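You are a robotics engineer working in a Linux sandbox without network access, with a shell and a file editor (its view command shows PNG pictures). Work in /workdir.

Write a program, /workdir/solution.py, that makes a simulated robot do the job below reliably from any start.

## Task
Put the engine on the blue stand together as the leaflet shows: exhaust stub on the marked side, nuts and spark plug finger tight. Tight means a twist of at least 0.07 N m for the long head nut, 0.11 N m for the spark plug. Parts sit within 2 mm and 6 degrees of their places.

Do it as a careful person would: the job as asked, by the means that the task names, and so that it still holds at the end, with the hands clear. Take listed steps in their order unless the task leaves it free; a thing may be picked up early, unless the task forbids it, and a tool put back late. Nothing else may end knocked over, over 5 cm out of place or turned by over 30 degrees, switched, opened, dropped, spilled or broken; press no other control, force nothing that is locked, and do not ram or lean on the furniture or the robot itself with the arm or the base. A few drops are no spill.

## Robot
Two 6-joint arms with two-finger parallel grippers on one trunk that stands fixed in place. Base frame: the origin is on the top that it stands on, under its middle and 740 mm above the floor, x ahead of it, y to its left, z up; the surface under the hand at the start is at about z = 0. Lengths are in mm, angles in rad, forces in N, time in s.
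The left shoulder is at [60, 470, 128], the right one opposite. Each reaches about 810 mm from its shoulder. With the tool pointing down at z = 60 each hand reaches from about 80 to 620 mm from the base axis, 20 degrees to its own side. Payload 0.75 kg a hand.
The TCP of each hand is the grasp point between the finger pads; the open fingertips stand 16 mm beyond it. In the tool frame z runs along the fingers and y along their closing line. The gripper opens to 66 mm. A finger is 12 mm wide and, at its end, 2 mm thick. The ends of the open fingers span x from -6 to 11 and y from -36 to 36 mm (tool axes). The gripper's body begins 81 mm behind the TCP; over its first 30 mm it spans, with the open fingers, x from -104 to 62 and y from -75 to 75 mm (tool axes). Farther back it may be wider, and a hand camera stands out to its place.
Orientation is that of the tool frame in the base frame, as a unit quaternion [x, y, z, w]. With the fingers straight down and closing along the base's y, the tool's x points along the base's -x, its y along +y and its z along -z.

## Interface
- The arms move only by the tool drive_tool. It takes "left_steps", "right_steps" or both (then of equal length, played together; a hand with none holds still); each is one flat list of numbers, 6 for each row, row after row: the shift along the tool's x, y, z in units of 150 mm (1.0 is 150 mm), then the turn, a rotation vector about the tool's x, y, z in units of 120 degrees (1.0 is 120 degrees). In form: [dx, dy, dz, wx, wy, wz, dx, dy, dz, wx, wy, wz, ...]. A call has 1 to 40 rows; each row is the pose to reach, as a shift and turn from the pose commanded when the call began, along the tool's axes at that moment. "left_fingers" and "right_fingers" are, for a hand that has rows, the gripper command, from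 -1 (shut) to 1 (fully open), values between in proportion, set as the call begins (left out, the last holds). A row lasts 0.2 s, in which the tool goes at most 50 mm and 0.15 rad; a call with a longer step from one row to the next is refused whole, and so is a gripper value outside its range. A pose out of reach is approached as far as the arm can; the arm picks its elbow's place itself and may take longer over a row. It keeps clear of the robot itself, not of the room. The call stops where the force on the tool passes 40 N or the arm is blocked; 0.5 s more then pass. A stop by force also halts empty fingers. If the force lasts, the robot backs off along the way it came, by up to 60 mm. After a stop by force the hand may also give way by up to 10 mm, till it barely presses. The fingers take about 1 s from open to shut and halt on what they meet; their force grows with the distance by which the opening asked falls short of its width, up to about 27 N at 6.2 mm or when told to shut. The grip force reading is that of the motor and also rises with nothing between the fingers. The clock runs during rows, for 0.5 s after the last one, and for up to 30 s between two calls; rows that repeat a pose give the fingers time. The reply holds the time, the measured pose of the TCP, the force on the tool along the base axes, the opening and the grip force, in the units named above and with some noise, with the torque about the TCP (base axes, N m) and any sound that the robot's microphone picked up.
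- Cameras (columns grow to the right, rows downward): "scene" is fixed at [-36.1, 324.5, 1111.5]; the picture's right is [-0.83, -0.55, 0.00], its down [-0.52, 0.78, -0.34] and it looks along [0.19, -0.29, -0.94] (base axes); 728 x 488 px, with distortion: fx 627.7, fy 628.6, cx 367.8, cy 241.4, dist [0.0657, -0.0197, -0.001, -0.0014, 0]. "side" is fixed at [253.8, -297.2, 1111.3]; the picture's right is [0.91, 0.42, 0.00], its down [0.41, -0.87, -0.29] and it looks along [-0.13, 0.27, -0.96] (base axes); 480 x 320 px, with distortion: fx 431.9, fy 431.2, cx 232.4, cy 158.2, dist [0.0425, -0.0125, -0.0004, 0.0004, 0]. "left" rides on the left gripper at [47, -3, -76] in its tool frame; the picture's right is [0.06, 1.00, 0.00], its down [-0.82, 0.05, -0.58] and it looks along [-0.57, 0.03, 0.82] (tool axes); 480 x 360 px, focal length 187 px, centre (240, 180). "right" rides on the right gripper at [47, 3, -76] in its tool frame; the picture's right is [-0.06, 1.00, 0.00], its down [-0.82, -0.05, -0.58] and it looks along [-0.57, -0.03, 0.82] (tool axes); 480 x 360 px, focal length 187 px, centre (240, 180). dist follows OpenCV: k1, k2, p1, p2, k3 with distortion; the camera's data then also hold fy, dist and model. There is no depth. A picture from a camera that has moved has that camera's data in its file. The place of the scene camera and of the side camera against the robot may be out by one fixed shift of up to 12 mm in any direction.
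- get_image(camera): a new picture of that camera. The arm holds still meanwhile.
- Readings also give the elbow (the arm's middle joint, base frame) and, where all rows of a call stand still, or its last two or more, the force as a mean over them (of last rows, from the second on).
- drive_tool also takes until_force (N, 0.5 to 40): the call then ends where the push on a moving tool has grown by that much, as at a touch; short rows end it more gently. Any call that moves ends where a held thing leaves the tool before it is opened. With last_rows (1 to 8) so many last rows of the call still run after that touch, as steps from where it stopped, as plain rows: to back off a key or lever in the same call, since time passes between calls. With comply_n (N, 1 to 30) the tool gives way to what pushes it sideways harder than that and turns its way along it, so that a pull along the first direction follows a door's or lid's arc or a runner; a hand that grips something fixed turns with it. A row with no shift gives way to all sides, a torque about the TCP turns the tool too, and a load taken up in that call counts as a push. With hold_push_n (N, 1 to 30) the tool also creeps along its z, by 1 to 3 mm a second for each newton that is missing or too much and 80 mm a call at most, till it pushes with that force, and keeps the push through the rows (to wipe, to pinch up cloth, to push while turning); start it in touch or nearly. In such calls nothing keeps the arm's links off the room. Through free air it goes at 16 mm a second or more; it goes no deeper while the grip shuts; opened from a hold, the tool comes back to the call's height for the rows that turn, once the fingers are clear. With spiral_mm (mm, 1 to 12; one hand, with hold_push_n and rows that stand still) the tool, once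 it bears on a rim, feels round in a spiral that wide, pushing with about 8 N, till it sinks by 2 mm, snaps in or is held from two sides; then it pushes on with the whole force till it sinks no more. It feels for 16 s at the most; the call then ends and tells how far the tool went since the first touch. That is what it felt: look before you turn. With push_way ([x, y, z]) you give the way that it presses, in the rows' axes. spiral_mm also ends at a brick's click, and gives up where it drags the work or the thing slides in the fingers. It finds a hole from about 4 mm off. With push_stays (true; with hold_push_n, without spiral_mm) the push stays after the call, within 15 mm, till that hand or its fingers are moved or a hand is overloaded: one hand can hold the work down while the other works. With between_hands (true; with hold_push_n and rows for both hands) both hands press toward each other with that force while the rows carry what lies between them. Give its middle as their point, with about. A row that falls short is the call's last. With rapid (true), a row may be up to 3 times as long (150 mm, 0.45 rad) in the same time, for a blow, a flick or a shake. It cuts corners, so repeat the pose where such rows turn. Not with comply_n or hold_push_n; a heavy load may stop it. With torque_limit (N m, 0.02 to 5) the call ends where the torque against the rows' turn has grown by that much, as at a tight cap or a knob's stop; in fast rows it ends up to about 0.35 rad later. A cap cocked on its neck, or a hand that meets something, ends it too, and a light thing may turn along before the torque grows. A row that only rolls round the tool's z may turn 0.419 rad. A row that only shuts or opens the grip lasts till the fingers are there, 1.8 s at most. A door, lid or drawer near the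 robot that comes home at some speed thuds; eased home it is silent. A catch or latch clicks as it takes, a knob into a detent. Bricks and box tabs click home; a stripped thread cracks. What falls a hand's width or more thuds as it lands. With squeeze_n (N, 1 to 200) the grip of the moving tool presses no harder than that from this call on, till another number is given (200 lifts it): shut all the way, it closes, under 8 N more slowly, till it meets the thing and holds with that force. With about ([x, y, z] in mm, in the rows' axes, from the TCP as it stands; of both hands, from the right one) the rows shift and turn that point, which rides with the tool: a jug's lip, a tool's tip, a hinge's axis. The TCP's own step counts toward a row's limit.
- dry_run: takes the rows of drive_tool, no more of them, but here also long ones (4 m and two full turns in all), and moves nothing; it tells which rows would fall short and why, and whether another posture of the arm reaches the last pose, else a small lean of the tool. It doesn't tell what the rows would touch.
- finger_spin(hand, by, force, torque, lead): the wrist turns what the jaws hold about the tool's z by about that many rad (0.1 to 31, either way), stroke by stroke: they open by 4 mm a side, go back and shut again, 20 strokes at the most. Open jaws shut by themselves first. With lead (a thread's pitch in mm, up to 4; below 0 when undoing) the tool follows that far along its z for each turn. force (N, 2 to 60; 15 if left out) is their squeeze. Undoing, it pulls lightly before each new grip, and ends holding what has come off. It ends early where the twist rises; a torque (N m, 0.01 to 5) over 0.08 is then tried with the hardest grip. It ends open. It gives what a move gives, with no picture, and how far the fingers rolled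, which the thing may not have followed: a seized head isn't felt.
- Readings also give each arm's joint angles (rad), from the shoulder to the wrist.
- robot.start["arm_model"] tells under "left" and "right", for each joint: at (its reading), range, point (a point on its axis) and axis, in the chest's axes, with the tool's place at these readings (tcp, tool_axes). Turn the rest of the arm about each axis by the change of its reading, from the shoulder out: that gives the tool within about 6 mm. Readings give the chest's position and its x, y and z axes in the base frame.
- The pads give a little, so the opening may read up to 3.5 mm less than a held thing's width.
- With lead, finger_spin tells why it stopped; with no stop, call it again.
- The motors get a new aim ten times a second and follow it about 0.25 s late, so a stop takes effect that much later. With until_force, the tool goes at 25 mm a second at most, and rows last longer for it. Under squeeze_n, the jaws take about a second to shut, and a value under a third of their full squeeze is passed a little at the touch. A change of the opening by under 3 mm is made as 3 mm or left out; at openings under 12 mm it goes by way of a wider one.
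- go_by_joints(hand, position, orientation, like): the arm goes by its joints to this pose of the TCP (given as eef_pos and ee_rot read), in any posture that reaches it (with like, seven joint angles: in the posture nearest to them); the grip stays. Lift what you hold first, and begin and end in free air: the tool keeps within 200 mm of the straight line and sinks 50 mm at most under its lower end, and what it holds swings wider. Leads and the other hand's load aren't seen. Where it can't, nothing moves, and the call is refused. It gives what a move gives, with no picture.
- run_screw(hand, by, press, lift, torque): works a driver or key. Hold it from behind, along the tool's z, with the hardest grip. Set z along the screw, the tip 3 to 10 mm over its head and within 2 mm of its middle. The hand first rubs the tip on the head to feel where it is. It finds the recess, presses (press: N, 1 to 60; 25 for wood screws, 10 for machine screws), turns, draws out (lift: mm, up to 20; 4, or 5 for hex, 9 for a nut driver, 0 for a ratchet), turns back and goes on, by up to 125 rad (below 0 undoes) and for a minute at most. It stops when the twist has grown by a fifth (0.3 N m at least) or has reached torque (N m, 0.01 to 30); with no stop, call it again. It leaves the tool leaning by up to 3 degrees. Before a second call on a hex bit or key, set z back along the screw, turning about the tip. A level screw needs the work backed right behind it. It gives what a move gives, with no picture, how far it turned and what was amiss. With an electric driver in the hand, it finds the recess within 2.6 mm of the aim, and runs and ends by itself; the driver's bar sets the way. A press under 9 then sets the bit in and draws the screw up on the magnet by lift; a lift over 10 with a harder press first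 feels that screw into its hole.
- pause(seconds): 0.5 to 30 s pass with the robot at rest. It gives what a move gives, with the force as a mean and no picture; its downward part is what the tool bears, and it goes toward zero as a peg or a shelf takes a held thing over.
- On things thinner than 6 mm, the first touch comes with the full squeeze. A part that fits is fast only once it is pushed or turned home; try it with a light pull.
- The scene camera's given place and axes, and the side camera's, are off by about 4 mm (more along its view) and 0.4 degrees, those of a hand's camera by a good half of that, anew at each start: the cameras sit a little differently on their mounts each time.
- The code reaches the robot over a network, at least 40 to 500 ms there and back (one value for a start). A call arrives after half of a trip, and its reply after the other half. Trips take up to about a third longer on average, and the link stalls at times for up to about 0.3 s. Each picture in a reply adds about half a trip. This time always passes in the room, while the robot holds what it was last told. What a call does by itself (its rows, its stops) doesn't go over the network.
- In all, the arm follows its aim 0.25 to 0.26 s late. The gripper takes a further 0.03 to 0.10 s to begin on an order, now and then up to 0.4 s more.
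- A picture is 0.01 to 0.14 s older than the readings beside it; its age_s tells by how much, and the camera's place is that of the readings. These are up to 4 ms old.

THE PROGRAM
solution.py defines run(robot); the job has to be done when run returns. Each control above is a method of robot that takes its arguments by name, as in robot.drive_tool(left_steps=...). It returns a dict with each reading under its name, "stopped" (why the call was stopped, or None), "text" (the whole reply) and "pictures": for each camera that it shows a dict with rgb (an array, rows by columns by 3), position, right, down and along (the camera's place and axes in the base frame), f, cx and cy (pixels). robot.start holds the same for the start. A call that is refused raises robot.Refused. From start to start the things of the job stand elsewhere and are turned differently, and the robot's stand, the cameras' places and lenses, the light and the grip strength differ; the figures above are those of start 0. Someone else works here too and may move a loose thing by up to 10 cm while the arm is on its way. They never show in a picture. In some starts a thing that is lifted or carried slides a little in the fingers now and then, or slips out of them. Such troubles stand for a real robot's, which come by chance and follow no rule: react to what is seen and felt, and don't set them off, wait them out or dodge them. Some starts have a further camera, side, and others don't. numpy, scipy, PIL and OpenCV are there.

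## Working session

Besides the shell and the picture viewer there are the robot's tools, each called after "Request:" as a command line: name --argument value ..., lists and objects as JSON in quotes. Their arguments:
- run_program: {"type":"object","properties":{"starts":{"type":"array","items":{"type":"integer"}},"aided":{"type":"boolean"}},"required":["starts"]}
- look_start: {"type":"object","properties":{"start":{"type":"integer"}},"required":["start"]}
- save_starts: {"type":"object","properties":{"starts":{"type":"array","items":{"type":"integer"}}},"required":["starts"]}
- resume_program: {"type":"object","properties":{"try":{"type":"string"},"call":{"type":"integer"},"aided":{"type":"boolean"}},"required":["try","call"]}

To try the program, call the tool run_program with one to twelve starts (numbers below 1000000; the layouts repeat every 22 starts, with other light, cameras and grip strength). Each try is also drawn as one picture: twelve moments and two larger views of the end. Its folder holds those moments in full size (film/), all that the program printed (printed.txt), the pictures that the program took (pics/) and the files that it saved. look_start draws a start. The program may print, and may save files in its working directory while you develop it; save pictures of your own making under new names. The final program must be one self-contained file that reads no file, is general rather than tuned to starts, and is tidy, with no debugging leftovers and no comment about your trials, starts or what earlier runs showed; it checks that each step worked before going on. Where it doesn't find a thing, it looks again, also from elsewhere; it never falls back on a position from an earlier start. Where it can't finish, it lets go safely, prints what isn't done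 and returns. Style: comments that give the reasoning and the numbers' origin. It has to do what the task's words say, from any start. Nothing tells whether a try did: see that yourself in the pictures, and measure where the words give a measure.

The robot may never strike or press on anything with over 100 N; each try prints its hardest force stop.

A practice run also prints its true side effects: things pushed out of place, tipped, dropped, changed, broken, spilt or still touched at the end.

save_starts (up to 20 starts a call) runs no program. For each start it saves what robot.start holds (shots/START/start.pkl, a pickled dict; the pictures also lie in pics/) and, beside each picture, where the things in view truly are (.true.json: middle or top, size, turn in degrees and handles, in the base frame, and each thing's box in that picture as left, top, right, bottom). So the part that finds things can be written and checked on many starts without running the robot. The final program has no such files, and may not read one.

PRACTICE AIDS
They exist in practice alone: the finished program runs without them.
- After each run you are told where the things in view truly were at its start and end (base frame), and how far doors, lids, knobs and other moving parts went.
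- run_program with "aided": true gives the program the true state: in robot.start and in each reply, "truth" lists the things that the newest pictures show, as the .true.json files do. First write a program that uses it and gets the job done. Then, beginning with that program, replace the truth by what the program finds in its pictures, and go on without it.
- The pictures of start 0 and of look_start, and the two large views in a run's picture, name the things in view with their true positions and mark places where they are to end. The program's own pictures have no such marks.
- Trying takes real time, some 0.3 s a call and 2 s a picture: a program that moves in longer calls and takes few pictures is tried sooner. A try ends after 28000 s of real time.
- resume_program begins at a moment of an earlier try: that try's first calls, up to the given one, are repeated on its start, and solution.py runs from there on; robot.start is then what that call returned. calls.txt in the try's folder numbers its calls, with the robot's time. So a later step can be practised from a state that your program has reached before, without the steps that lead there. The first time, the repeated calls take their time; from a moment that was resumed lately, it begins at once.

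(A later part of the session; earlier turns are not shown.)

```bash
cd /workdir; cat src/30_view.py src/40_arm.py
```

```text
# ------------------------------------------------------------------ pictures

def sample(image, uv):
    uv = uv.astype(np.float32)
    return cv2.remap(image, uv[..., 0], uv[..., 1], cv2.INTER_LINEAR, borderMode=cv2.BORDER_REPLICATE)


class View:
    """One picture, and the fitting of shapes to its edges."""

    def __init__(self, picture):
        self.rgb = picture['rgb']
        self.focal = np.array([picture['f'], picture.get('fy', picture['f'])], float)
        self.centre = np.array([picture['cx'], picture['cy']], float) - .5
        self.dist = np.array(picture.get('dist', np.zeros(5)), float)
        axes = np.array([picture[k] for k in ('right', 'down', 'along')], float).T
        self.place = pose(picture['position'], Rotation.from_matrix(axes).as_matrix())
        # Dividing by the picture's mean level makes the edge thresholds hold in any light.
        self.image = cv2.GaussianBlur(self.rgb.astype(np.float32), (0, 0), .6)
        self.image *= 100 / max(30., float(np.mean(self.image)))
        self.size = np.array(self.rgb.shape[1::-1])

    def hues(self):
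        """The logarithms of red over green and of green over blue, which shade doesn't change."""
        level = np.log(cv2.GaussianBlur(self.rgb.astype(np.float32), (0, 0), .8) + 8)
        return level[..., 0] - level[..., 1], level[..., 1] - level[..., 2]

    def brass(self):
        """1 on brass and right beside it, 0 elsewhere. This measure reads 0.45 on nuts and dowels, 0.13 on the wood."""
        red, yellow = self.hues
        return cv2.dilate(np.clip((yellow - .5 * abs(red) - .13) / .11, 0, 1), np.ones((5, 5)))

    def project(self, points):
        xy = points[:, :2] / np.maximum(points[:, 2:], 1.)
        if self.dist.any():
            k1, k2, p1, p2, k3 = self.dist
            x, y = xy.T
            r2 = np.minimum(x * x + y * y, 1.5)
            k = 1 + r2 * (k1 + r2 * (k2 + r2 * k3))
            xy = np.c_[x * k + 2 * p1 * x * y + p2 * (r2 + 2 * x * x),
                       y * k + p1 * (r2 + 2 * y * y) + 2 * p2 * x * y]
        return xy * self.focal + self.centre

    def sight(self, shape, T, covers=(), border=3):
        """The edge points of a shape at T (camera frame) that should show."""
        e = shape.edges
        P = e[:, :3].copy()
        rods = e[:, 6] != 0
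        axis, r = e[rods, 3:6], e[rods, 6:7]
        aside = np.cross(axis, inv(T)[:3, 3] - P[rods])
        far = np.linalg.norm(aside, axis=1, keepdims=True)
        cos = np.minimum(abs(r) / far, 1.)
        P[rods] += (abs(r) * cos * np.cross(aside, axis) + r * np.sqrt(1 - cos ** 2) * aside) / far
        X = apply(T, P)
        uv = self.project(X)
        along = self.project(X + .05 * e[:, 3:6] @ T[:3, :3].T) - uv
        # An edge that runs toward the camera has no direction in the picture.
        length = np.linalg.norm(along, axis=1)
        true_length = length * X[:, 2] / (.05 * self.focal[0])
        keep = (X[:, 2] > 15) & (uv > border).all(1) & (uv < self.size - 1 - border).all(1) & (true_length > .15)
        # Covers are taken a little too large, but what lies right on one still shows.
        nearer = X[keep] * (1 - 2 / X[keep, 2:])
        keep[keep] = ~hidden(X[keep], shape.placed(T)) & ~hidden(nearer, covers, -.7)
        normal = np.c_[along[keep, 1], -along[keep, 0]] / length[keep, None]
        return P[keep], uv[keep], normal, e[keep, 7], e[keep, 8] * np.minimum(1., true_length[keep])

    def _strength(self, uv, normal, sign, offsets):
        """How sharply the colour changes across each edge, at offsets along its normal."""
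        line = uv[:, None] + normal[:, None] * np.r_[offsets[0] - .5, offsets, offsets[-1] + .5][None, :, None]
        side = (normal[:, ::-1] * [-1, 1])[:, None]
        profile = sum(sample(self.image, line + k * side) for k in (-1, 0, 1)) / 3
        step = profile[:, 2:] - profile[:, :-2]
        grey = step.mean(2)
        colour = np.linalg.norm(step - grey[..., None], axis=2)
        grey = np.where(grey * sign[:, None] < 0, 0, grey)
        return np.sqrt(grey ** 2 + 2 * colour ** 2)

    def match(self, uv, normal, sign, reach, brass):
        """Offset of the likeliest edge from each point, and how much it is worth (0 to 1)."""
        offsets = np.arange(-math.ceil(2 * reach) - 1, math.ceil(2 * reach) + 2) / 2
        g = self._strength(uv, normal, sign, offsets)
        mid = g[:, 1:-1]
        peak = (mid >= g[:, :-2]) & (mid > g[:, 2:])
        if brass:
            peak = peak * sample(self.brass, uv[:, None] + normal[:, None] * offsets[None, 1:-1, None])
        merit = peak * mid / (mid + 12) * np.exp(-(offsets[1:-1] / reach) ** 2)
        k, i = merit.argmax(1) + 1, np.arange(len(g))
        a, b, c = g[i, k - 1], g[i, k], g[i, k + 1]
        offset = offsets[k] + .25 * np.clip((a - c) / np.minimum(a - 2 * b + c, -1e-6), -1, 1)
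        return offset, peak[i, k - 1] * b ** 2 / (b ** 2 + 25)

    def refine(self, shape, T, prior, root, covers=(), reaches=(3, 3, 2, 2, 1.5, 1.5)):
        """Fit T to the edges, held near prior.

        root @ untwist(inv(prior) @ T) is the departure in standard deviations.
        Gives the pose, the share of edge points that were found, and the
        information matrix of a twist in the shape's frame.
        """
        share, info = 0., root.T @ root
        for reach in reaches:
            P, uv, normal, sign, weight = self.sight(shape, T, covers)
            if len(P) < 8:
                return T, 0., info
            offset, worth = self.match(uv, normal, sign, reach, shape.brass)
            J = np.stack([((self.project(apply(T @ twist(d), P)) - uv) * normal).sum(1) / 1e-4
                          for d in np.eye(6) * 1e-4], 1)
            away, step = root @ untwist(inv(prior) @ T), np.zeros(6)
            for _ in range(4):
                miss = offset - J @ step
                # 1 px for each point: neighbours err alike, so they don't average down fully.
                w = weight * worth / (1 + (miss / (.3 * reach)) ** 2) ** 2
                info = J.T @ (w[:, None] * J) + root.T @ root
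                step = np.linalg.solve(info, J.T @ (w * offset) - root.T @ away)
            T = T @ twist(step)
            share = float((weight * worth * np.exp(-(miss / .8) ** 2)).sum() / weight.sum())
        return T, share, info

    def slopes(self):
        """For 16 directions, a map (0 to 1) of edges that get brighter that way; then 8 for either way."""
        gx, gy = (cv2.Sobel(self.image, cv2.CV_32F, *d, scale=.125) for d in ((1, 0), (0, 1)))
        mx, my = gx.mean(2), gy.mean(2)
        cx, cy = gx - mx[..., None], gy - my[..., None]
        total = mx ** 2 + my ** 2 + 2 * (cx ** 2 + cy ** 2).sum(2) + 1e-6
        maps = []
        for a in np.arange(16) * math.pi / 8:
            c, s = math.cos(a), math.sin(a)
            part = np.maximum(mx * c + my * s, 0) ** 2 + 2 * ((cx * c + cy * s) ** 2).sum(2)
            maps.append((part / total) ** 3 * part / (part + 40))
        maps += [np.maximum(maps[k], maps[k + 8]) for k in range(8)]
        # Taking off the local mean keeps busy places from matching everything.
        return [cv2.GaussianBlur(m, (0, 0), .8) - .7 * cv2.GaussianBlur(m, (0, 0), 5) for m in maps]

    def search(self, shape, T, reach, covers=(), most=350):
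        """Slide the shape's outline up to reach px over the picture: best score and slide."""
        P, uv, normal, sign, weight = self.sight(shape, T, covers, border=-reach // 2)
        if len(P) < 8:
            return -1., np.zeros(2)
        pick = np.linspace(0, len(P) - 1, min(most, len(P))).astype(int)
        angle = np.round(np.arctan2(normal[:, 1], normal[:, 0]) * 8 / math.pi).astype(int)
        layer = np.where(sign == 0, 16 + angle % 8, (angle + 8 * (sign < 0)) % 16)
        n = 2 * reach + 1
        total = np.zeros((n, n), np.float32)
        for i in pick:
            u, v = np.round(uv[i]).astype(int) - reach
            window = np.s_[max(v, 0):max(v + n, 0), max(u, 0):max(u + n, 0)]
            patch = self.slopes[layer[i]][window] * (self.brass[window] if shape.brass else 1)
            total[max(-v, 0):max(-v, 0) + patch.shape[0], max(-u, 0):max(-u, 0) + patch.shape[1]] += weight[i] * patch
        v, u = np.unravel_index(total.argmax(), total.shape)
        return float(total[v, u] / weight[pick].sum()), np.array([u - reach, v - reach])

    def find(self, shape, prior, cov, covers):
        """As refine(), but first searching as far as cov lets the shape stray in the picture."""
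        root = np.linalg.cholesky(np.linalg.inv(cov)).T
        P, uv = self.sight(shape, prior, covers, border=-30)[:2]
        if len(P) < 8:
            return prior, 0., root.T @ root
        ways = np.linalg.inv(root)
        moves = np.stack([self.project(apply(prior @ twist(way * 1e-3), P)) - uv for way in ways.T], 2) / 1e-3
        stray = math.sqrt((moves ** 2).sum() / len(P) / 2)
        starts = [prior]
        if stray > 1.2:
            # search() covers slides; the three strongest other changes of the outline are tried in steps of 2 px.
            slide = np.linalg.pinv(moves.mean(0))
            warps = (moves - moves.mean(0)) @ (np.eye(6) - slide @ moves.mean(0))
            _, sizes, axes = np.linalg.svd(warps.reshape(-1, 6) / math.sqrt(len(P)), full_matrices=False)
            counts = np.minimum((4, 2, 1), np.round(2.2 * sizes[:3] / 2)).astype(int)
            tries = []
            for amounts in itertools.product(*(np.arange(-n, n + 1) * 2.2 / (n + .5) for n in counts)):
                step = amounts @ axes[:3]
                score, by = self.search(shape, prior @ twist(ways @ step), int(min(60, 3 + 3 * stray)), covers)
                tries.append((score, step + slide @ by))
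            for _, step in sorted(tries, key=lambda t: -t[0])[:4]:
                for _ in range(2):
                    step = step + slide @ self.search(shape, prior @ twist(ways @ step), 5, covers)[1]
                starts.append(prior @ twist(ways @ step))
        reaches = (4, 3, 3, 2, 2, 1.5, 1.5) if stray > 1.2 else (3, 2, 2, 1.5, 1.5)
        fits = [self.refine(shape, T, prior, root, covers, reaches) for T in starts]
        # A fit that lies many standard deviations off has to be that much clearer to count.
        fits = [(T, share - .003 * np.sum((root @ untwist(inv(prior) @ T)) ** 2), info) for T, share, info in fits]
        return max(fits, key=lambda fit: fit[1])

    def on_level(self, place, uv, z):
        """Where the ray through a pixel meets the level z, for the camera at place."""
        ray = place[:3, :3] @ np.r_[(uv - self.centre) / self.focal, 1]
        return place[:3, 3] + ray * (z - place[2, 3]) / min(ray[2], -1e-3)

    def sweep(self, place, shape, z, yaws, area, covers):
        """The likeliest poses, best first, of a shape that stands on the level z within area (x, y ranges)."""
        back, middle = inv(place), shape.edges[:, :3].mean(0)
        sparse = Shape(brass=shape.brass).join(shape)
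        sparse.edges = shape.edges[::1 + len(shape.edges) // 260]
        radius = np.linalg.norm(shape.edges[:, :2] - middle[:2], axis=1).mean()

        def slid(T, reach, covers=()):
            score, by = self.search(sparse, back @ T, reach, covers)
            uv = self.project(apply(back @ T, [middle]))[0]
            return score, pose(self.on_level(place, uv + by, z + middle[2]) - self.on_level(place, uv, z + middle[2])) @ T

        tries = []
        for uv in itertools.product(*(range(0, n + 30, 60) for n in self.size)):
            spot = self.on_level(place, np.array(uv), z + middle[2])
            if all(lo - 50 < v < hi + 50 for v, (lo, hi) in zip(spot, area)):
                # Neighbouring turns differ by about 4 px at the outline.
                step = np.clip(math.degrees(4 * apply(back, spot)[2] / self.focal[0] / radius), 3, 15)
                for yaw in np.arange(*yaws, step):
                    tries.append((*slid(upright(*spot[:2], z, yaw) @ shift(*-middle[:2]), 32), step))
        found = []
        for _, T, step in sorted(tries, key=lambda t: -t[0])[:14]:
            turns = [T @ shift(*middle) @ turn('z', step * k / 4) @ shift(*-middle) for k in range(-2, 3)]
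            T = back @ max((slid(t, 6) for t in turns), key=lambda t: t[0])[1]
            # The whole shape counts, so that a scrap of it in view can't pass for a find.
            T, share, _ = self.refine(shape, T, T, np.diag(1 / spread((10, 10, 3), (.3, .3, 5))), covers)
            seen = len(self.sight(shape, T, covers)[0]) / max(1, len(self.sight(shape, T, border=-10000)[0]))
            found.append((share * min(1., .3 + seen), place @ T))
        return sorted(found, key=lambda f: -f[0])


# ------------------------------------------------------------------ the arms
# Link sizes and joint ranges are those of robot.start["arm_model"].

SIDES = {'left': -1, 'right': 1}
DOWN = turn('y', 180)
UPPER_ARM, FOREARM, HAND = math.hypot(60, 300), 300., 200.
ELBOW_BEND = math.degrees(math.atan2(60, 300))
# The robot won't swing an arm past 76.3 degrees toward its mast. The other limits leave room for the
# lead against friction and keep off the stretched elbow and the straight wrist.
LOWEST = np.array([-60, -95, 22, -170, 10, -173])
HIGHEST = np.array([75.6, 66, 174, 170, 124.5, 173])


def links(side, q):
    """Elbow and tool frames at the joint angles q."""
    s = SIDES[side]
    elbow = shift(60, -470 * s, 128) @ turn('z', s * q[0]) @ turn('y', q[1]) @ shift(60, 0, 300) @ turn('y', q[2] - 90)
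    wrist = elbow @ shift(FOREARM) @ turn('x', s * q[3]) @ turn('y', q[4]) @ turn('x', s * q[5])
    return elbow, wrist @ shift(HAND) @ turn('y', 90)


def joints(side, T):
    """The joint angles for a tool pose, elbow up; out of reach they give a stretched elbow."""
    s = SIDES[side]
    w = T[:3, 3] - HAND * T[:3, 2] - (60, -470 * s, 128)
    bend = math.acos(np.clip((w @ w - UPPER_ARM ** 2 - FOREARM ** 2) / (2 * UPPER_ARM * FOREARM), -1, 1))
    rise = math.atan2(math.hypot(w[0], w[1]), w[2]) - math.atan2(FOREARM * math.sin(bend), UPPER_ARM + FOREARM * math.cos(bend))
    swing, rise, bend = np.degrees([math.atan2(w[1], w[0]), rise, bend])
    M = (turn('z', swing) @ turn('y', rise + bend - 90)).T[:3, :3] @ (T @ turn('y', -90))[:3, :3]
    wrist = np.degrees([s * math.atan2(M[1, 0], -M[2, 0]), math.acos(np.clip(M[0, 0], -1, 1)), s * math.atan2(M[0, 1], M[0, 2])])
    return np.r_[s * swing, rise - ELBOW_BEND, bend + ELBOW_BEND, wrist]


def slack(q):
    """Degrees to the nearest limit."""
    return float(min((q - LOWEST).min(), (HIGHEST - q).min()))


def paced(side, path, mm=34., degrees=5.7):
    """A path of joint angles cut into rows of even length, without its start."""
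    path = np.vstack([np.linspace(a, b, 2 + int(abs(b - a).max() / 3), endpoint=False) for a, b in zip(path, path[1:])] + [path[-1]])
    tools = [links(side, q)[1] for q in path]
    rows = np.cumsum([0] + [max(np.divide(gap(a, b), (mm, degrees))) + 1e-9 for a, b in zip(tools, tools[1:])])
    marks = np.linspace(0, rows[-1], 1 + math.ceil(rows[-1]))[1:]
    return np.stack([np.interp(marks, rows, joint) for joint in path.T], 1)


def burden(q):
    """Shoulder and elbow sag and rub in step with the levers of what they carry; 1 at middle reach."""
    upper, fore = np.radians([q[1], q[1] + q[2]])
    reach = 60 * math.cos(upper) + 300 * math.sin(upper) + FOREARM * math.sin(fore)
    return np.array([1, max(.4, (reach + 40) / 370), max(.5, math.sin(fore)), 1, 1, 1])


def jacobian(side, q):
    """The tool's twist in the base frame for one degree of each joint."""
    back = inv(links(side, q)[1])
    return np.stack([untwist(links(side, q + step)[1] @ back) / 1e-3 for step in np.eye(6) * 1e-3], 1)


class Arm:
    """One arm as its motors know it.

    A joint comes to rest at its aim, plus a sag, less its friction in the way
    that it last moved. The rows count from the robot's own aim, which it never
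    tells and which a stop changes. A Kalman filter learns all three from each
    move through free air.
    """

    # In degrees, from stepping the joints to and fro: the mean sag, how far it varies with the posture,
    # and how the joints scatter from call to call.
    SAG = np.array([0, .95, .6, 0, 0, 0])
    SAG_SPREAD = np.array([.15, .25, .25, .15, .2, .2])
    SCATTER = np.array([.1, .12, .16, .15, .17, .17])

    def __init__(self, robot, side):
        self.robot, self.side, self.squeeze = robot, side, 200
        self.read(robot.start)
        self.sag, self.friction = self.SAG, np.array([.3, .5, .42, .12, .1, .25])
        self.doubt = np.diag(np.r_[self.SAG_SPREAD, [.1] * 6, [0] * 6] ** 2)
        self.halt(.3)

    def read(self, reply):
        def get(name):
            return reply[self.side + '_' + name]
        self.reply, self.stopped = reply, reply['stopped'] or 'out of reach' in reply['text'] and 'out of reach'
        tool = pose(get('eef_pos'), Rotation.from_quat(get('ee_rot')).as_matrix())
        self.q, self.width, self.force = joints(self.side, tool), get('grip_width'), np.array(get('contact_force'))
        self.twist = float(tool[:3, 2] @ get('torque'))

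    def aim_for(self, q):
        return q - burden(q) * (self.sag - self.friction * self.way)

    def halt(self, degrees=.8):
        """A stop moves the robot's own aim to about where the arm is."""
        self.way, self.odd = np.zeros(6), False
        self.aim = self.aim_for(self.q)
        self.doubt[12:] = self.doubt[:, 12:] = 0
        self.distrust(degrees)

    def distrust(self, degrees):
        ways = jacobian(self.side, self.q) * degrees
        self.doubt[12:, 12:] += ways @ ways.T

    def send(self, aims, **options):
        """Drive through the aims, 20 rows a call so that no turn nears half a circle."""
        aims = np.vstack([paced(self.side, step, 45, 8) for step in zip([self.aim, *aims], aims)])
        for k in range(0, len(aims), 20):
            back = inv(links(self.side, self.aim)[1])
            rows = [untwist(back @ links(self.side, a)[1]) / spread(150, 120) for a in aims[k:k + 20]]
            self.read(self.robot.drive_tool(**{self.side + '_steps': np.ravel(rows).tolist()}, **options))
            self.aim = aims[k:k + 20][-1]
            if self.stopped:
                self.halt()
                return False
        return True

    def drive(self, rows, dwell=1, free=True, **options):
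        """Follow rows of joint readings; free says that nothing is expected to hold the arm back."""
        start, passed, aims = self.q, self.q, []
        for row in rows:
            # A joint changes its way once it has to go back by more than the readings' grain.
            moves = abs(row - passed) > .05
            self.way = np.where(moves, np.sign(row - passed), self.way)
            passed = np.where(moves, row, passed)
            aims.append(self.aim_for(row))
        done = self.send(np.array(aims + aims[-1:] * dwell), **options)
        if done and free:
            self.learn(rows[-1], abs(rows[-1] - start).max())
        return done

    def learn(self, goal, travel):
        keep = math.exp(-.02 - travel / 100)
        self.sag = self.SAG + keep * (self.sag - self.SAG)
        self.doubt[:6] *= keep
        self.doubt[:, :6] *= keep
        self.doubt[:12, :12] += np.diag(np.r_[(1 - keep ** 2) * self.SAG_SPREAD ** 2, [min(.04, .002 * travel) ** 2] * 6])
        load, miss = burden(goal), self.q - self.aim - burden(goal) * (self.sag - self.friction * self.way)
        H = np.hstack([np.diag(load), np.diag(-load * self.way), np.linalg.inv(jacobian(self.side, self.aim))])
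        # Near the stretched elbow, half a millimetre of reach is a large turn of three joints.
        stretch = np.array([0, .06, .12, 0, .06, 0]) / math.sin(math.radians(goal[2] - ELBOW_BEND) / 2)
        noise = np.diag(self.SCATTER ** 2 + stretch ** 2 + (self.way == 0) * (load * self.friction) ** 2)
        if miss @ np.linalg.solve(H @ self.doubt @ H.T + noise, miss) > 40:
            # Once, on a short way, the hand may have met something; else the robot's aim lies elsewhere.
            if travel < 15 and not self.odd:
                self.odd = True
                return
            self.distrust(abs(miss).max() / 2)
        gain = self.doubt @ H.T @ np.linalg.inv(H @ self.doubt @ H.T + noise)
        step, self.doubt, self.odd = gain @ miss, self.doubt - gain @ H @ self.doubt, False
        self.doubt = (self.doubt + self.doubt.T) / 2
        self.sag, self.friction = self.sag + step[:6], np.clip(self.friction + step[6:12], 0, 1.2)
        self.aim = self.aim + H[:, 12:] @ step[12:]

    def gripping(self):
        return self.reply[self.side + '_grasp_force'] > 5

    def fingers(self, width, relax=False, squeeze=200):
        """The command runs from -1 (shut) to 1 (66 mm); a squeeze of 200 N means no limit.

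        With relax, the joints drop their lead against friction, which would make them creep when shaken.
        """
        options = {self.side + '_fingers': float(np.clip(width / 33 - 1, -1, 1))}
        if squeeze != self.squeeze:
            options['squeeze_n'] = self.squeeze = squeeze
        if relax:
            self.way = np.zeros(6)
        self.send([self.aim_for(self.q) if relax else self.aim], **options)

    def roll(self, degrees, pace=23., **options):
        """Turn the tool about its own z with the last joint alone, which may go 24 degrees a row."""
        steps = np.linspace(0, degrees, 1 + math.ceil(abs(degrees) / pace))[1:]
        rows = [(0, 0, 0, 0, 0, step / 120) for step in [*steps, degrees]]
        before, sign = self.q[5], SIDES[self.side]
        self.read(self.robot.drive_tool(**{self.side + '_steps': np.ravel(rows).tolist()}, **options))
        self.way[5], self.aim = np.sign(degrees) * sign, self.aim + np.eye(6)[5] * degrees * sign
        if self.stopped:
            self.halt()
        return (self.q[5] - before) * sign
```

```bash
cd /workdir; cat src/50_world.py src/60_hand.py
```

```text
# ------------------------------------------------------------------ what is where

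# The hand cameras in the tool frame: the mean of their given places over many pictures.
MOUNTS = {'left': twist([47.2, -2.8, -75.85, -.4896, -.4626, 1.4591]),
          'right': twist([47.2, 2.8, -75.85, -.4684, -.4975, 1.5748])}
# How far the joints stray from reading + offset (degrees): what a fit of many hand pictures leaves over.
PLAY = np.array([.06, .08, .08, .15, .15, .15])


def kind(name):
    return name.rstrip(' 0123456789')


class World:
    """One Kalman filter over all that is uncertain, fed with pictures.

    The readings miss the hand by several degrees, but by nearly constant
    offsets of the joints. So the filter holds these offsets, a small play that
    changes as the arm moves, the cameras' mounts, and the pose of each thing
    on what carries it: the bench, another thing or a hand.
    """

    def __init__(self, arms):
        self.arms = arms
        self.parent, self.value, self.slot = {}, {}, {}
        self.cov = np.zeros((0, 0))
        self.last_q = {side: arm.q for side, arm in arms.items()}
        for side in arms:
            self.put(side + ' offset', None, np.zeros(6), [.6, .6, .6, 2.6, 2.6, 2.6])
            self.put(side + ' play', None, np.zeros(6), PLAY)
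            self.put(side + ' camera', side, MOUNTS[side], spread((1.2, 1.2, 4), .25))

    def put(self, name, parent, value, sigma):
        """Start an estimate anew."""
        if name not in self.slot:
            self.slot[name] = slice(len(self.cov), len(self.cov) + 6)
            self.cov = np.pad(self.cov, (0, 6))
        self.parent[name], self.value[name] = parent, value
        self.cov[self.slot[name]] = self.cov[:, self.slot[name]] = 0
        self.loosen(name, sigma)

    def loosen(self, name, sigma):
        ways = sigma if np.ndim(sigma) == 2 else np.diag(sigma)
        self.cov[self.slot[name], self.slot[name]] += ways @ ways.T

    def hand_over(self, name, parent, sigma):
        self.put(name, parent, inv(self.where(parent)) @ self.where(name), sigma)

    def forget(self, name):
        self.parent[name] = None

    def follow(self):
        """The play is renewed within about 15 degrees of a joint's travel."""
        for side, arm in self.arms.items():
            keep, s = math.exp(-.02 - abs(arm.q - self.last_q[side]).max() / 15), self.slot[side + ' play']
            self.value[side + ' play'] = self.value[side + ' play'] * keep
            self.cov[s] *= keep
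            self.cov[:, s] *= keep
            self.loosen(side + ' play', PLAY * math.sqrt(1 - keep ** 2))
            self.last_q[side] = arm.q

    def error(self, side):
        return self.value[side + ' offset'] + self.value[side + ' play']

    def where(self, name):
        if name == 'bench':
            return np.eye(4)
        if name in SIDES:
            return links(name, self.arms[name].q + self.error(name))[1]
        return self.where(self.parent[name]) @ self.value[name]

    def reading_for(self, side, T):
        """What the joints read when the tool truly is at T."""
        return joints(side, T) - self.error(side)

    def chain(self, name):
        if name in SIDES:
            return [name + ' offset', name + ' play']
        return [] if name == 'bench' else [name] + self.chain(self.parent[name])

    def known(self, name):
        return name == 'bench' or name in SIDES or bool(name) and self.known(self.parent.get(name))

    def things(self):
        return [name for name in self.parent if kind(name) in SHAPES and self.known(name)]

    def carried_by(self, name):
        return [n for n, parent in self.parent.items() if parent == name and kind(n) in SHAPES]

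    def shape(self, name, others=()):
        """The shape of a thing or gripper in its own frame, joined with some that it carries."""
        own = gripper_shape(self.arms[name].width) if name in SIDES else SHAPES[kind(name)]
        whole = Shape(brass=own.brass).join(own)
        for other in others:
            whole.join(SHAPES[kind(other)], self.value[other])
        return whole

    def covers(self, camera, skip):
        """The solids that may hide something, in the camera's frame."""
        back = inv(self.where(camera))
        solids = robot_shape().placed(back)
        for name in set(self.things() + list(SIDES)) - set(skip):
            solids += self.shape(name).placed(back @ self.where(name))
        return solids

    def landmarks(self):
        """What is fixed or fitted, and large enough to tell where a hand is."""
        return ['crankcase'] + [name for name in ('cylinder', 'head') if self.parent.get(name) == 'crankcase']

    def level(self, x, y, under):
        """The highest top at a spot that lies under the given height."""
        heights = np.arange(0, under, .5)
        points = np.c_[0 * heights + x, 0 * heights + y, heights, 0 * heights + 1]
        inside = np.any([(planes @ points.T).max(0) <= 0 for planes in self.covers('bench', SIDES)], 0)
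        return heights[inside].max(initial=0)

    def nudge(self, name, step):
        old = self.value[name]
        self.value[name] = old + step if old.ndim == 1 else old @ twist(step)
        return old

    def expect(self, camera, name):
        """A thing's pose in a camera, and its derivative by the filter's state."""
        T = inv(self.where(camera)) @ self.where(name)
        H = np.zeros((6, len(self.cov)))
        for key in set(self.chain(camera)) ^ set(self.chain(name)):
            for k, step in enumerate(np.eye(6) * 1e-5):
                old = self.nudge(key, step)
                H[:, self.slot[key].start + k] = untwist(inv(T) @ inv(self.where(camera)) @ self.where(name)) / 1e-5
                self.value[key] = old
        return T, H

    def see(self, view, camera, name, others=(), least=.4, jump=None):
        """Look for a thing (as one with others) where it should be, and take in what shows.

        Gives the share of its edges that were found; under least, nothing is taken in.
        jump is the spread of a larger move that the thing may have made.
        """
        shape, covers = self.shape(name, others), self.covers(camera, [name, *others])
        prior, H = self.expect(camera, name)

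        def fit():
            # The last term stands for the errors of the shape itself, which more pictures don't remove.
            cov = H @ self.cov @ H.T + np.diag(spread(.1, .1) ** 2)
            return (*view.find(shape, prior, cov, covers), cov)

        T, share, info, cov = fit()
        if jump is not None and share < .55:
            before = self.cov.copy()
            self.loosen(name, jump)
            # Mere freedom gains up to 0.1 on other things' edges; a true jump gains 0.2 or more.
            if (wide := fit())[1] > max(least + .05, share + .15):
                T, share, info, cov = wide
            else:
                self.cov = before
        if share >= least:
            gain = self.cov @ H.T @ np.linalg.inv(cov)
            step = gain @ untwist(inv(prior) @ T)
            for key, s in self.slot.items():
                self.nudge(key, step[s])
            self.cov -= gain @ (cov - np.linalg.inv(info)) @ gain.T
            self.cov = (self.cov + self.cov.T) / 2
        return share


# The bench stands in a corner of the room, and the robot may stand at its very end: keep 10 mm off the
# nearest that the walls can then be.
RIGHT_WALL, BACK_WALL = -578., 570.


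class Room:
    """The room for one arm to move in, as the world is believed to be now."""

    def __init__(self, world, side, width, skip=(), laden=True):
        self.world, self.side = world, side
        self.hand = camera_shape().join(gripper_shape(width))
        held = world.carried_by(side)
        for name in held if laden else ():
            self.hand.join(SHAPES[kind(name)], world.value[name])
        self.hand_solids = stacked(self.hand.solids)
        scene = Shape().join(robot_shape())
        for name in set(world.things() + list(SIDES)) - {side, *held, *skip}:
            scene.join(world.shape(name), world.where(name))
        self.solids, self.skin = stacked(scene.solids), scene.skin

    def around(self, T):
        """Clearance of the gripper, and what it holds, at the true tool pose T."""
        middle = apply(T, (0, 0, -80))
        solids = self.solids[(self.solids @ np.r_[middle, 1]).max(1) < 200]
        near = self.skin[np.linalg.norm(self.skin - middle, axis=1) < 200]
        own = apply(T, self.hand.skin)
        walls = min(own[:, 2].min(), own[:, 1].min() - RIGHT_WALL, BACK_WALL - own[:, 0].max())
        return min(walls, distance(own, solids), distance(apply(inv(T), near), self.hand_solids))

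    def at(self, q):
        """Clearance of the hand, the forearm (30 mm from its axis) and the upper arm's knee at joint readings q."""
        q = q + self.world.error(self.side)
        elbow, tool = links(self.side, q)
        forearm = apply(elbow, np.linspace((0, 0, 0), (FOREARM, 0, 0), 10))
        knee = apply(elbow @ turn('y', 90 - q[2]), (-60, 0, 0))
        # The knee is 70 mm wide and stands out by 15 mm. A third of the usual margins will do for it.
        corner = knee[1] - 35 * abs(math.cos(math.radians(q[0]))) - 15 * abs(math.sin(math.radians(q[0])))
        return min(self.around(tool), distance(forearm, self.solids) - 30, 3 * (corner - RIGHT_WALL))

    def route(self, a, b, margin=22.):
        """Rows from a to b that keep the margin (near the ends, what can be had there), or None.

        Straight lines in joint angles never pass a limit. Detours lift the arm at shoulder or elbow.
        """
        ends = [(links(self.side, q)[1], self.at(q)) for q in (a, b)]

        def clear(path):
            for q in paced(self.side, path, 14, 5):
                T = links(self.side, q)[1]
                if self.at(q) < min([margin] + [.6 * room - .5 + .1 * gap(T, end)[0] for end, room in ends]):
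                    return False
            return True

        def lifted(q, mm):
            up = joints(self.side, shift(0, 0, mm) @ links(self.side, q)[1])
            return np.clip(up if slack(up) > 0 else q - np.array([0, mm / 8, 0, 0, 0, 0]), LOWEST, HIGHEST)

        chance = np.random.default_rng(0)
        paths = [[a, b]] + [[a, lifted(a, i), lifted(b, j), b] for i in (0, 40, 100, 180, 280) for j in (0, 40, 100, 180, 280)]
        for _ in range(150):
            up, down = lifted(a, chance.uniform(0, 150)), lifted(b, chance.uniform(0, 150))
            between = (up + down) / 2 + chance.normal((-10, -10, -10, 0, 0, 0), (15, 15, 15, 15, 15, 40))
            paths.append([a, up, np.clip(between, LOWEST, HIGHEST), down, b])
        paths.sort(key=lambda path: np.abs(np.diff(path, axis=0) * (2, 2, 2, 1, 1, 1)).max(1).sum())
        return next((paced(self.side, path) for path in paths if clear(path)), None)


# ------------------------------------------------------------------ a hand and its camera

class Trouble(Exception):
    """Something went wrong that a new attempt may mend."""


class Lost(Trouble):
    """A thing isn't where it was believed to be."""

    def __init__(self, name):
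        super().__init__(f'the {kind(name)} is not where it was')
        self.name = name


class Hand:
    """Moves one arm by true poses, as the world's filter knows them."""

    def __init__(self, world, side):
        self.world, self.side, self.arm = world, side, world.arms[side]
        self.camera, self.home = side + ' camera', self.arm.q
        self.view = View(self.arm.robot.start['pictures'][side])
        world.see(self.view, self.camera, side)

    def tool(self):
        return self.world.where(self.side)

    def reading(self, T):
        return self.world.reading_for(self.side, T)

    def room(self, width=None, **options):
        return Room(self.world, self.side, self.arm.width if width is None else width, **options)

    def snap(self):
        self.world.follow()
        self.view = View(self.arm.robot.get_image(camera=self.side)['pictures'][self.side])
        self.world.see(self.view, self.camera, self.side, least=.6)

    def see(self, name, others=(), **options):
        return self.world.see(self.view, self.camera, name, others, **options)

    def look(self, name, base='crankcase', **options):
        """Take a picture, find the hand's own place by the base in it, and then the thing; gives its share."""
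        self.snap()
        if base not in ('crankcase', 'bench'):
            self.see(base, [other for other in self.world.carried_by(base) if other != name])
        for landmark in self.world.landmarks() if base == 'crankcase' else ():
            if landmark != name:
                self.see(landmark)
        return self.see(name, **options)

    def travel(self, q, **options):
        rows = self.room(**options).route(self.arm.q, q)
        if rows is None:
            raise Trouble(f'no free way for the {self.side} arm')
        if not self.arm.drive(rows):
            raise Trouble(f'the {self.side} arm was stopped: {self.arm.stopped}')

    def go(self, T, **options):
        self.travel(self.reading(T), **options)

    def follow(self, poses, **options):
        rows = np.array([self.reading(T) for T in poses])
        return self.arm.drive(np.clip(rows, LOWEST - .5, HIGHEST + .5), **options)

    def slide(self, T, pace=10., **options):
        """Along a straight line, pace mm a row."""
        start = self.tool()
        step = untwist(inv(start) @ T)
        n = math.ceil(max(np.divide(gap(start, T), (pace, 4.))) + 1e-6)
        return self.follow([start @ twist(step * k / n) for k in range(1, n + 1)], **options)

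    def sink(self, T, heights, **options):
        """Straight down the line over T; the first row puts the tool on that line."""
        return self.follow([shift(0, 0, h) @ T for h in heights], **options)

    def lift(self, mm, **options):
        return self.slide(shift(0, 0, mm) @ self.tool(), **options)

    def back_off(self):
        """Rise until the hand is 25 mm clear of everything, or as far as the arm reaches."""
        room = self.room()
        for mm in range(0, 130, 10):
            q = self.reading(shift(0, 0, mm) @ self.tool())
            if room.at(q) > 25 or slack(self.reading(shift(0, 0, mm + 10) @ self.tool())) < 0:
                break
        if mm:
            self.lift(mm, free=False)

    def away(self):
        return abs(self.arm.q - self.home).max() > 5

    def go_home(self):
        if self.away():
            self.travel(self.home)

    def shows(self, T, name, place, covers):
        """How much of a thing at place the camera would see from the tool pose T (0 to 1)."""
        seen = inv(T @ self.world.value[self.camera]) @ place
        shape = SHAPES[kind(name)]
        return self.view.sight(shape, seen, covers)[4].sum() / shape.edges[:, 8].sum()

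    def viewpoints(self, point, far, margin, tilts=(-45, -30, -15, 0, 15)):
        """Joint readings, nearest first, that put a point into the picture's free upper half, far mm off."""
        room, found = self.room(), []
        ahead = apply(self.world.value[self.camera], np.array([0, -.45, .89]) * far)
        for yaw, tilt in itertools.product(range(0, 360, 20), tilts):
            q = self.reading(upright(*point, yaw) @ turn('y', tilt) @ DOWN @ shift(*-ahead))
            if slack(q) > 2 and room.at(q) > margin:
                found.append(q)
        return sorted(found, key=lambda q: abs(q - self.arm.q).max())

    def views_of(self, name, distances):
        """Merits and joint readings of the views of a thing: the larger and the less hidden, the better."""
        world, place = self.world, self.world.where(name)
        mount, solids = world.value[self.camera], world.covers('bench', [name, *SIDES])
        fingers = gripper_shape(self.arm.width).placed(inv(mount))
        for far in distances:
            for q in self.viewpoints(apply(place, SHAPES[kind(name)].edges[:, :3].mean(0)), far, 20):
                T = links(self.side, q + world.error(self.side))[1]
                shown = self.shows(T, name, place, fingers + [planes @ T @ mount for planes in solids])
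                yield shown * 150 / far - abs(q - self.arm.q).max() / 2000 + .05 * self.away(), q
```

```bash
cd /workdir; cat src/70_grips.py src/75_scout.py
```

```text
# ------------------------------------------------------------------ grips

@dataclasses.dataclass
class Grip:
    """How a part is pinched. The tool may tilt about the closing line without spoiling the pinch."""
    spot: tuple                    # the middle of the pinch, in the part's frame turned by one of the yaws
    width: float
    yaws: range                    # of the closing line, from the part's y
    period: int                    # the part fits its place again after this turn
    spare: float = 10.             # the fingers open this much wider
    pad: tuple = (4.2, 0, 12)      # the point of the pads that meets the spot: 4 mm in from the tips
    tilts: range = range(-45, 41, 5)
    fuss: float = 1 / 60           # the merit that each degree of tilt costs
    heavy: bool = False            # it has to be set down; a light part may slide down its stud by itself
    press: float = 11.             # how far the soft arm may be sent past a touch: about 1 N for each mm

    def holds(self):
        """The tool's possible poses in the part's frame."""
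        for yaw, flip, tilt in itertools.product(self.yaws, (0, 180) if self.spot[1] else (0,), self.tilts):
            yield turn('z', yaw) @ shift(*self.spot) @ turn('z', flip) @ turn('y', tilt) @ DOWN @ shift(*np.negative(self.pad))


# Gaskets, cylinder and head are about as wide as the open jaws or wider, so one finger goes into their
# middle hole. A fingertip just fits the head's plug hole, if it stands nearly upright.
GRIPS = {
    'dowel': [Grip((0, 0, 9), 9.4, range(0, 360, 15), 15)],
    'base gasket': [Grip((0, 28.05, .75), 7.9, range(90, 360, 180), 90, press=6)],
    'cylinder': [Grip((0, 33, 78), 26, range(0, 360, 180), 360, spare=12, pad=(3, 0, 4), heavy=True)],
    'head gasket': [Grip((0, 26.25, .75), 11.5, range(90, 360, 180), 90, press=6)],
    'head': [Grip((0, (side + 4.4) / 2, 21), side - 4.4, range(yaw, 360, 180), 180, spare=7,
                  tilts=range(-25, 11, 5), fuss=1 / 10, heavy=True, press=8) for side, yaw in ((35, 90), (46, 0))],
    'washer': [Grip((0, 0, 1), 14.1, range(0, 360, 15), 15)],
    'nut': [Grip((0, 0, 12), 11, range(30, 360, 60), 15)],
    # On the plug, the jaws shut narrowest along the line of its visible corners.
    'plug': [Grip((0, 0, 27), 20.8, range(0, 360, 60), 15, tilts=range(-55, 46, 5))],
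}
# These go over all four studs.
WIDE = ('base gasket', 'cylinder', 'head gasket', 'head')
# These are the same at both ends, so either end may go down.
LENGTHS = {'dowel': 15., 'nut': 19.5}


@dataclasses.dataclass(eq=False)
class Seat:
    """Where a kind of part belongs on some base; the heights count from that place."""
    kind: str
    base: str
    place: np.ndarray
    hover: float    # where it can be carried in
    entry: float    # where it first meets the base
    loose: float    # where it stays when let go: a threaded part stands on its first thread

    def holds(self, T):
        """Whether a part at T lies in this seat, as far as pictures can tell."""
        return math.dist(T[:3, 3], self.place[:3, 3] + (0, 0, self.loose)) < 2.5


def present_seat(world, name):
    """The seat that a waiting part is in. The board's pins stand 5 mm into the parts, the plug 12.5 mm in its socket."""
    entry = 12.5 if kind(name) == 'plug' and world.parent[name] == 'board' else 5
    return Seat(kind(name), world.parent[name], world.value[name], entry + 25, entry, 0)


def seat_at(part, x, y, z, meets=STUD_TOP, yaw=0, loose=0.):
    return Seat(part, 'crankcase', upright(x, y, z, yaw), max(STUD_TOP, meets) + 18 - z, meets - z, loose)


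GASKET = 1.25
CYLINDER_TOP = GASKET - SPIGOT + CYLINDER_HEIGHT
HEAD_TOP = CYLINDER_TOP + GASKET + HEAD_HEIGHT
# The leaflet's steps 2 to 9. Turned by -90 degrees, the cylinder has its stub over the mark,
# and the head's fins run as in the view from above. STUDS goes crosswise.
STEPS = [[seat_at('dowel', x, y, -6.5) for x, y in DOWEL_STUDS],
         [seat_at('base gasket', 0, 0, 0)],
         [seat_at('cylinder', 0, 0, GASKET - SPIGOT, STUD_TOP - SPIGOT, -90)],
         [seat_at('head gasket', 0, 0, CYLINDER_TOP)],
         [seat_at('head', 0, 0, CYLINDER_TOP + GASKET, yaw=-90)],
         [seat_at('washer', x, y, HEAD_TOP) for x, y in STUDS],
         [seat_at('nut', x, y, HEAD_TOP + 2, loose=5.5) for x, y in STUDS],
         [seat_at('plug', 0, 0, HEAD_TOP - 12, HEAD_TOP - 1.5, loose=6.2)]]


@dataclasses.dataclass
class Plan:
    name: str
    hand: Hand
    grip: Grip
    hold: np.ndarray    # the tool in the part's frame
    seat: Seat
    place: np.ndarray   # the part in the frame of the seat's base
    drop: float         # the height at which it has to be let go
    merit: float


def is_stray(world, name):
    """A small part that lies loose, off its pin or rest."""
    return world.parent[name] == 'bench' and name not in ('cylinder', 'head')


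def headroom(world, name):
    """At 80 mm the fingers pass over whatever may have been pushed near since the last look. Up on the engine, reach is short."""
    return 80 if world.where(name)[2, 3] < DECK / 2 else 30


class Planner:
    """Weighs the ways in which one hand can bring a part to a seat with one grip."""

    def __init__(self, hand, name, seat, grip):
        self.hand, self.name, self.seat, self.grip = hand, name, seat, grip
        self.base, self.engine = hand.world.where(seat.base), hand.world.where('crankcase')
        self.room = hand.room(grip.width + grip.spare, skip=[name, *SIDES], laden=False)
        self.fingers = gripper_shape(grip.width).placed(inv(hand.world.value[hand.camera]))
        self.weighed = {}

    def ease(self, T, heights):
        """At most 1: the least of the joints' slack and the clearance along a rise, each by its due."""
        qs = [self.hand.reading(shift(0, 0, h) @ T) for h in heights]
        worst = min(1., min(map(slack, qs)) / 3)
        return worst if worst < 0 else min(worst, min(map(self.room.at, qs)) / 3 - .3)

    def placing(self, T):
        """Merit and drop, if the tool were at T with the part seated."""
        seat, drop = self.seat, self.seat.entry - 4
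        merit = self.ease(T, (seat.hover, seat.entry, drop))
        if merit <= 0:
            return -math.inf, 0
        while drop > seat.loose:
            q = self.hand.reading(shift(0, 0, max(seat.loose, drop - 2)) @ T)
            if slack(q) < .75 or self.room.at(q) < (1.6 if self.grip.heavy else 5):
                break
            drop = max(seat.loose, drop - 2)
        over = shift(0, 0, seat.entry) @ T
        # A nearly stretched arm holds its height poorly.
        bent = min(1.5, (self.hand.reading(over)[2] - 22) / 25)
        return merit + bent + self.hand.shows(over, 'crankcase', self.engine, self.fingers) - drop / 50, drop

    def onward(self, hold, merit=0.):
        """The plans for a part that is held so."""
        for spin in range(0, 360, self.grip.period):
            place = self.seat.place @ turn('z', spin)
            T = self.base @ place @ hold
            key = T.round(1).tobytes()
            if key not in self.weighed:
                self.weighed[key] = self.placing(T)
            more, drop = self.weighed[key]
            if more > -math.inf:
                yield Plan(self.name, self.hand, self.grip, hold, self.seat, place, drop, merit + more)

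    def stray_holds(self, part):
        """A dropped part lies right on a top, so the fingertips go down to that top and no farther.

        If it lies on its side, the tool tilts far toward one end, so that it can later stand the part up.
        """
        grip, level = self.grip, apply(part, SHAPES[kind(self.name)].skin)[:, 2].min()
        if lean(part) > 45:
            grip = dataclasses.replace(grip, yaws=range(0, 360, 30), tilts=[*range(-90, -44, 5), *range(45, 91, 5)])
        elif grip.period == 90:
            grip = dataclasses.replace(grip, yaws=range(0, 360, 90))
        for hold in grip.holds():
            T, spot = part @ hold, apply(part @ hold, grip.pad)
            if abs(T[2, 1]) < .2:
                T = shift(0, 0, max(0, level + .2 - apply(T, gripper_shape(grip.width).skin)[:, 2].min())) @ T
                # Of a tilted fingertip, only the lower corner reaches a flat part.
                if apply(inv(T), spot)[2] > 15.5:
                    corner = min(apply(T, [(0, 0, 15.8), (8.3, 0, 15.8)]), key=lambda point: point[2])
                    T = shift(*(spot - corner)[:2]) @ T
                yield inv(part) @ T

    def cramp(self, T):
        """0 to 1: the robot ends a move where the gripper comes within about 90 mm of the axis of an arm's foot."""
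        x, y, z = apply(T, gripper_shape(0).skin).T
        return float(np.clip(10 - np.hypot(x - 60, abs(y) - 470)[z < 175].min(initial=100) / 10, 0, 1))

    def plans(self):
        part, top = self.hand.world.where(self.name), headroom(self.hand.world, self.name)
        stray = is_stray(self.hand.world, self.name)
        for hold in self.stray_holds(part) if stray else self.grip.holds():
            taking = self.ease(part @ hold, (3 * stray, 15, top / 2, top))
            if taking > 0:
                yield from self.onward(hold, taking - self.cramp(part @ hold) - lean(part @ hold @ DOWN) * self.grip.fuss)


# ------------------------------------------------------------------ finding things

BENCH = ((-50, 560), (-560, 560))
# For each thing that stands on the bench: the level of its origin, the turns to try first (half of
# them are ruled out by symmetry; the leaflet faces its reader), and the share of its edges that has
# to be found, which lies over what other things and shadows reach.
STANDING = {'crankcase': (DECK, (-45, 45), .5), 'board': (0, (-180, 180), .5), 'rest': (0, (-180, 0), .6),
            'cylinder': (0, (-180, 0), .6), 'head': (0, (-180, 0), .48), 'leaflet': (0, (-135, -45), .5)}
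# How a dropped part comes to rest on a level: on an end, or on its side.
RESTING = {'dowel': [np.eye(4), shift(-7.5, 0, 4.7) @ turn('y', 90)],
           'nut': [np.eye(4), shift(-9.75, 0, 5.5) @ turn('y', 90)],
           'plug': [shift(-26, 0, 10.4) @ turn('y', 90) @ turn('z', 30)]}


def enough(name):
    """The share of a part's edges that proves it in a near view. An empty boss has rings much like a washer's."""
    return .53 if kind(name) == 'washer' else .43


class Scout:
    """Finds the things on the bench, and finds them again when they have been moved."""

    def __init__(self, robot, world, hands):
        self.robot, self.world, self.hands = robot, world, hands
        self.fixed = [name for name in robot.start['pictures'] if name not in SIDES]
        self.shares = {}
        for base, load in (('board', ON_BOARD), ('rest', ON_REST)):
            for k, (part, T) in enumerate(load):
                world.put(f'{part} {k}' if base == 'board' else part, base, T, spread((.5, .5, .2), (.3, .3, 2)))

    def load(self, name):
        return [] if name == 'crankcase' else self.world.carried_by(name)

    def spot(self, name, camera, view, area, yaws):
        """Sweep one picture for a thing, and enter it in the world if it is there."""
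        world, (z, _, sure) = self.world, STANDING[name]
        finds = view.sweep(world.where(camera), world.shape(name, self.load(name)), z, yaws, area, world.covers(camera, [name]))
        for share, T in finds:
            print('   spot', name, camera, round(share, 2), T[:3, 3].round(), round(heading(T)))
            if share < sure:
                break
            clash = distance(apply(inv(T), robot_shape().skin), stacked(SHAPES[name].solids)) < -15
            if all(lo < v < hi for v, (lo, hi) in zip(T[:2, 3], area)) and not clash:
                world.put(name, 'bench', upright(*T[:2, 3], z, heading(T)), spread((15, 15, .5), (.2, .2, 3)))
                if name == 'rest' and self.green('base gasket', camera, view) < self.green('head gasket', camera, view):
                    world.nudge(name, spread(0, (0, 0, 180)))
                self.shares = {key: old for key, old in self.shares.items() if key[1] != name}
                return True
        return False

    def green(self, gasket, camera, view):
        """The rest looks the same both ways round, but the base gasket is green and the other copper."""
        band = [(a * x, b * y, .5) for x, y in ((28, 13), (13, 28)) for a in (1, -1) for b in (1, -1)]
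        rgb = sample(view.image, view.project(apply(inv(self.world.where(camera)) @ self.world.where(gasket), band))[None])[0]
        return np.median(rgb[:, 1] - rgb[:, 0])

    def compare(self, views):
        """Fit all things in the fixed cameras' views; what shows far worse than before has been moved."""
        for (camera, view), name in itertools.product(views, STANDING):
            if self.world.known(name) and self.world.parent[name] == 'bench':
                share = self.world.see(view, camera, name, self.load(name), least=.5)
                before = self.shares.setdefault((camera, name), share)
                if before > .55 and share < .6 * before and name != 'crankcase':
                    raise Lost(name)

    def clear_for(self, hand):
        for other in self.hands.values():
            if other is not hand:
                other.go_home()

    def overview(self):
        for hand in self.hands.values():
            hand.go_home()
        return [(name + ' camera', View(self.robot.get_image(camera=name)['pictures'][name])) for name in self.fixed]

    def tour(self, area):
        """Views of a hand camera from high over the area, its middle first."""
        middle = np.mean(area, 1)
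        spots = [middle + np.multiply(way, np.ptp(area, axis=1)) / 3 for way in ((0, 0), (0, 1), (0, -1), (1, 0), (-1, 0))]
        for x, y in spots:
            hand = self.hands['left' if y > 0 else 'right']
            self.clear_for(hand)
            # With the fingertips at 280 mm the hand passes over all things, even unknown ones.
            high = [q for q in hand.viewpoints((x, y, 0), 430, 40) if links(hand.side, q)[1][2, 3] > 296]
            if high:
                hand.travel(high[0])
                hand.snap()
                yield hand.camera, hand.view

    def search(self, name, area=BENCH):
        """Look anew, with the fixed cameras and then from the hands."""
        self.world.forget(name)
        views = self.overview()
        for camera, view in itertools.chain(views, self.tour(area)):
            if self.spot(name, camera, view, area, (-180, 180) if name == 'crankcase' else STANDING[name][1]):
                return self.compare(views)
        raise Lost(name)

    def visit(self, name, distances=(150, 190, 240), over=0.):
        """Take the hands to where a thing should show best, one place after the other, well apart and over a height."""
        views = [(merit, hand, q) for hand in self.hands.values() for merit, q in hand.views_of(name, distances)
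                 if links(hand.side, q)[1][2, 3] > over]
        used = []
        for merit, hand, q in sorted(views, key=lambda view: -view[0]):
            if merit > .08 and all(hand is not other or abs(q - old).max() > 30 for other, old in used):
                used.append((hand, q))
                self.clear_for(hand)
                if hand.room().route(hand.arm.q, q) is not None:
                    hand.travel(q)
                    yield hand

    def confirm(self, name, base, T, sigma, jump=None):
        """Suppose that a thing is at T on base; it is, if it shows there in two views of three."""
        self.world.put(name, base, T, sigma)
        shares = []
        for hand in itertools.islice(self.visit(name), 3):
            shares.append(hand.look(name, 'crankcase' if base == 'bench' else base, least=enough(name), jump=jump))
            print('   confirm', name, base, shares, self.world.where(name)[:3, 3])
            if sum(share >= enough(name) for share in shares) == 2:
                return True
            if max(shares) < .2 or len(shares) == 2 and max(shares) < enough(name):
                break
        self.world.forget(name)
        return False

    def orient(self):
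        """From afar the cylinder looks the same both ways round, so look for the stub at one end, then at the other."""
        world, best = self.world, [0., 0.]
        for end in (0, 1):
            world.put('stub', 'cylinder', STUB, spread(.5, .5))
            for hand in itertools.islice(self.visit('stub', over=125), 3):
                best[end] = max(best[end], hand.look('stub', 'cylinder'))
                print('   stub', end, best)
                # The bare bench beside the fins reaches 0.4.
                if best[end] > .55:
                    break
            world.forget('stub')
            if best[end] > max(.55 * (1 - end), best[1 - end]):
                return
            world.put('cylinder', 'bench', world.where('cylinder') @ turn('z', 180), spread((4, 4, .5), (.2, .2, 3)))

    def suspects(self, name, hand, z, area):
        """Poses in which a dropped part seems to lie on about the level z, in a hand's newest picture, with their spreads."""
        world, place, found = self.world, self.world.where(hand.camera), []
        shape, covers = SHAPES[kind(name)], world.covers(hand.camera, [name])
        taken = [world.where(other)[:3, 3] for other in world.things() if kind(other) in GRIPS]
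        for rest in RESTING.get(kind(name), [np.eye(4)]):
            yaws = (0, 360) if kind(name) == 'plug' else (0, 180) if lean(rest) else (0, 90)
            for share, T in hand.view.sweep(place, Shape(brass=shape.brass).join(shape, rest), z, yaws, area, covers):
                ray = T[:3, 3] - place[:3, 3]
                spot = place[:3, 3] + ray * (z - place[2, 3]) / ray[2]
                if share > .45 and world.level(*spot[:2], z + 12) > z - 12 and all(math.dist(spot, other) > 15 for other in taken):
                    T = upright(*spot, heading(T)) @ rest
                    # One picture leaves open where along its ray the part lies: on the bench, or 12 mm up on the board.
                    along = np.r_[T[:3, :3].T @ ray * 6 / ray[2], 0, 0, 0]
                    found.append((share, T, np.c_[scatter(spread((2.5, 2.5, .5), (1.5, 4, 10)), inv(rest)), along]))
        return sorted(found, key=lambda f: -f[0])

    def comb(self, name, middle):
        """Look for a dropped part on the engine and on the bench, in rings round where it fell."""
        world, tried = self.world, []
        x, y, _ = world.where('crankcase')[:3, 3]
        top = world.level(x + 32, y, 300)
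        rings = [middle + radius * np.array([math.cos(a), math.sin(a)])
                 for radius, n in ((0, 1), (110, 6), (240, 10)) for a in np.arange(n) * 2 * math.pi / n]
        spots = [(x, y, top, 50)] * (math.dist(middle, (x, y)) < 100) + [(*spot, 6, 150) for spot in rings]
        for x, y, z, reach in spots:
            world.put(name, 'bench', upright(x, y, z + 5), spread(1, 1))
            hand = next(self.visit(name, (200, 260)), None)
            world.forget(name)
            if hand is None:
                continue
            hand.look('crankcase')
            for share, T, sigma in self.suspects(name, hand, z, ((x - reach, x + reach), (y - reach, y + reach)))[:3]:
                print('   suspect', name, round(share, 2), T[:3, 3], lean(T))
                if sum(gap(T, old)[0] < 6 for old in tried) < 2:
                    tried.append(T)
                    if self.confirm(name, 'bench', T, sigma):
                        return
        raise Lost(name)

    def survey(self):
        pictures = self.robot.start['pictures']
        views = [(name + ' camera', View(pictures[name])) for name in self.fixed]
        for camera, view in views:
            self.world.put(camera, 'bench', view.place, spread(8, .4))
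        near = [(hand.camera, hand.view) for hand in self.hands.values()]
        for name, (_, yaws, _) in STANDING.items():
            # From afar, the leaflet's four plain edges are easily taken for the room's.
            any(self.spot(name, camera, view, BENCH, yaws) for camera, view in (near + views if name == 'leaflet' else views + near))
        self.compare(views)

    def calibrate(self, hand):
        """Look at the crankcase from several sides, each time from nearer, to learn the joints' offsets."""
        used, shares = [hand.home], []
        for far in (260, 200, 170, 220, 190):
            spots = hand.viewpoints(apply(self.world.where('crankcase'), (0, 0, 50)), far, (far - 100) / 3)
            if spots:
                used.append(max(spots, key=lambda q: min(50, min(abs(q - u)[3:].max() for u in used)) - .1 * abs(q - hand.arm.q).max()))
                hand.travel(used[-1])
                shares.append(hand.look('crankcase'))
            if sum(share > .5 for share in shares) == 3:
                return
        raise Lost('crankcase')
```

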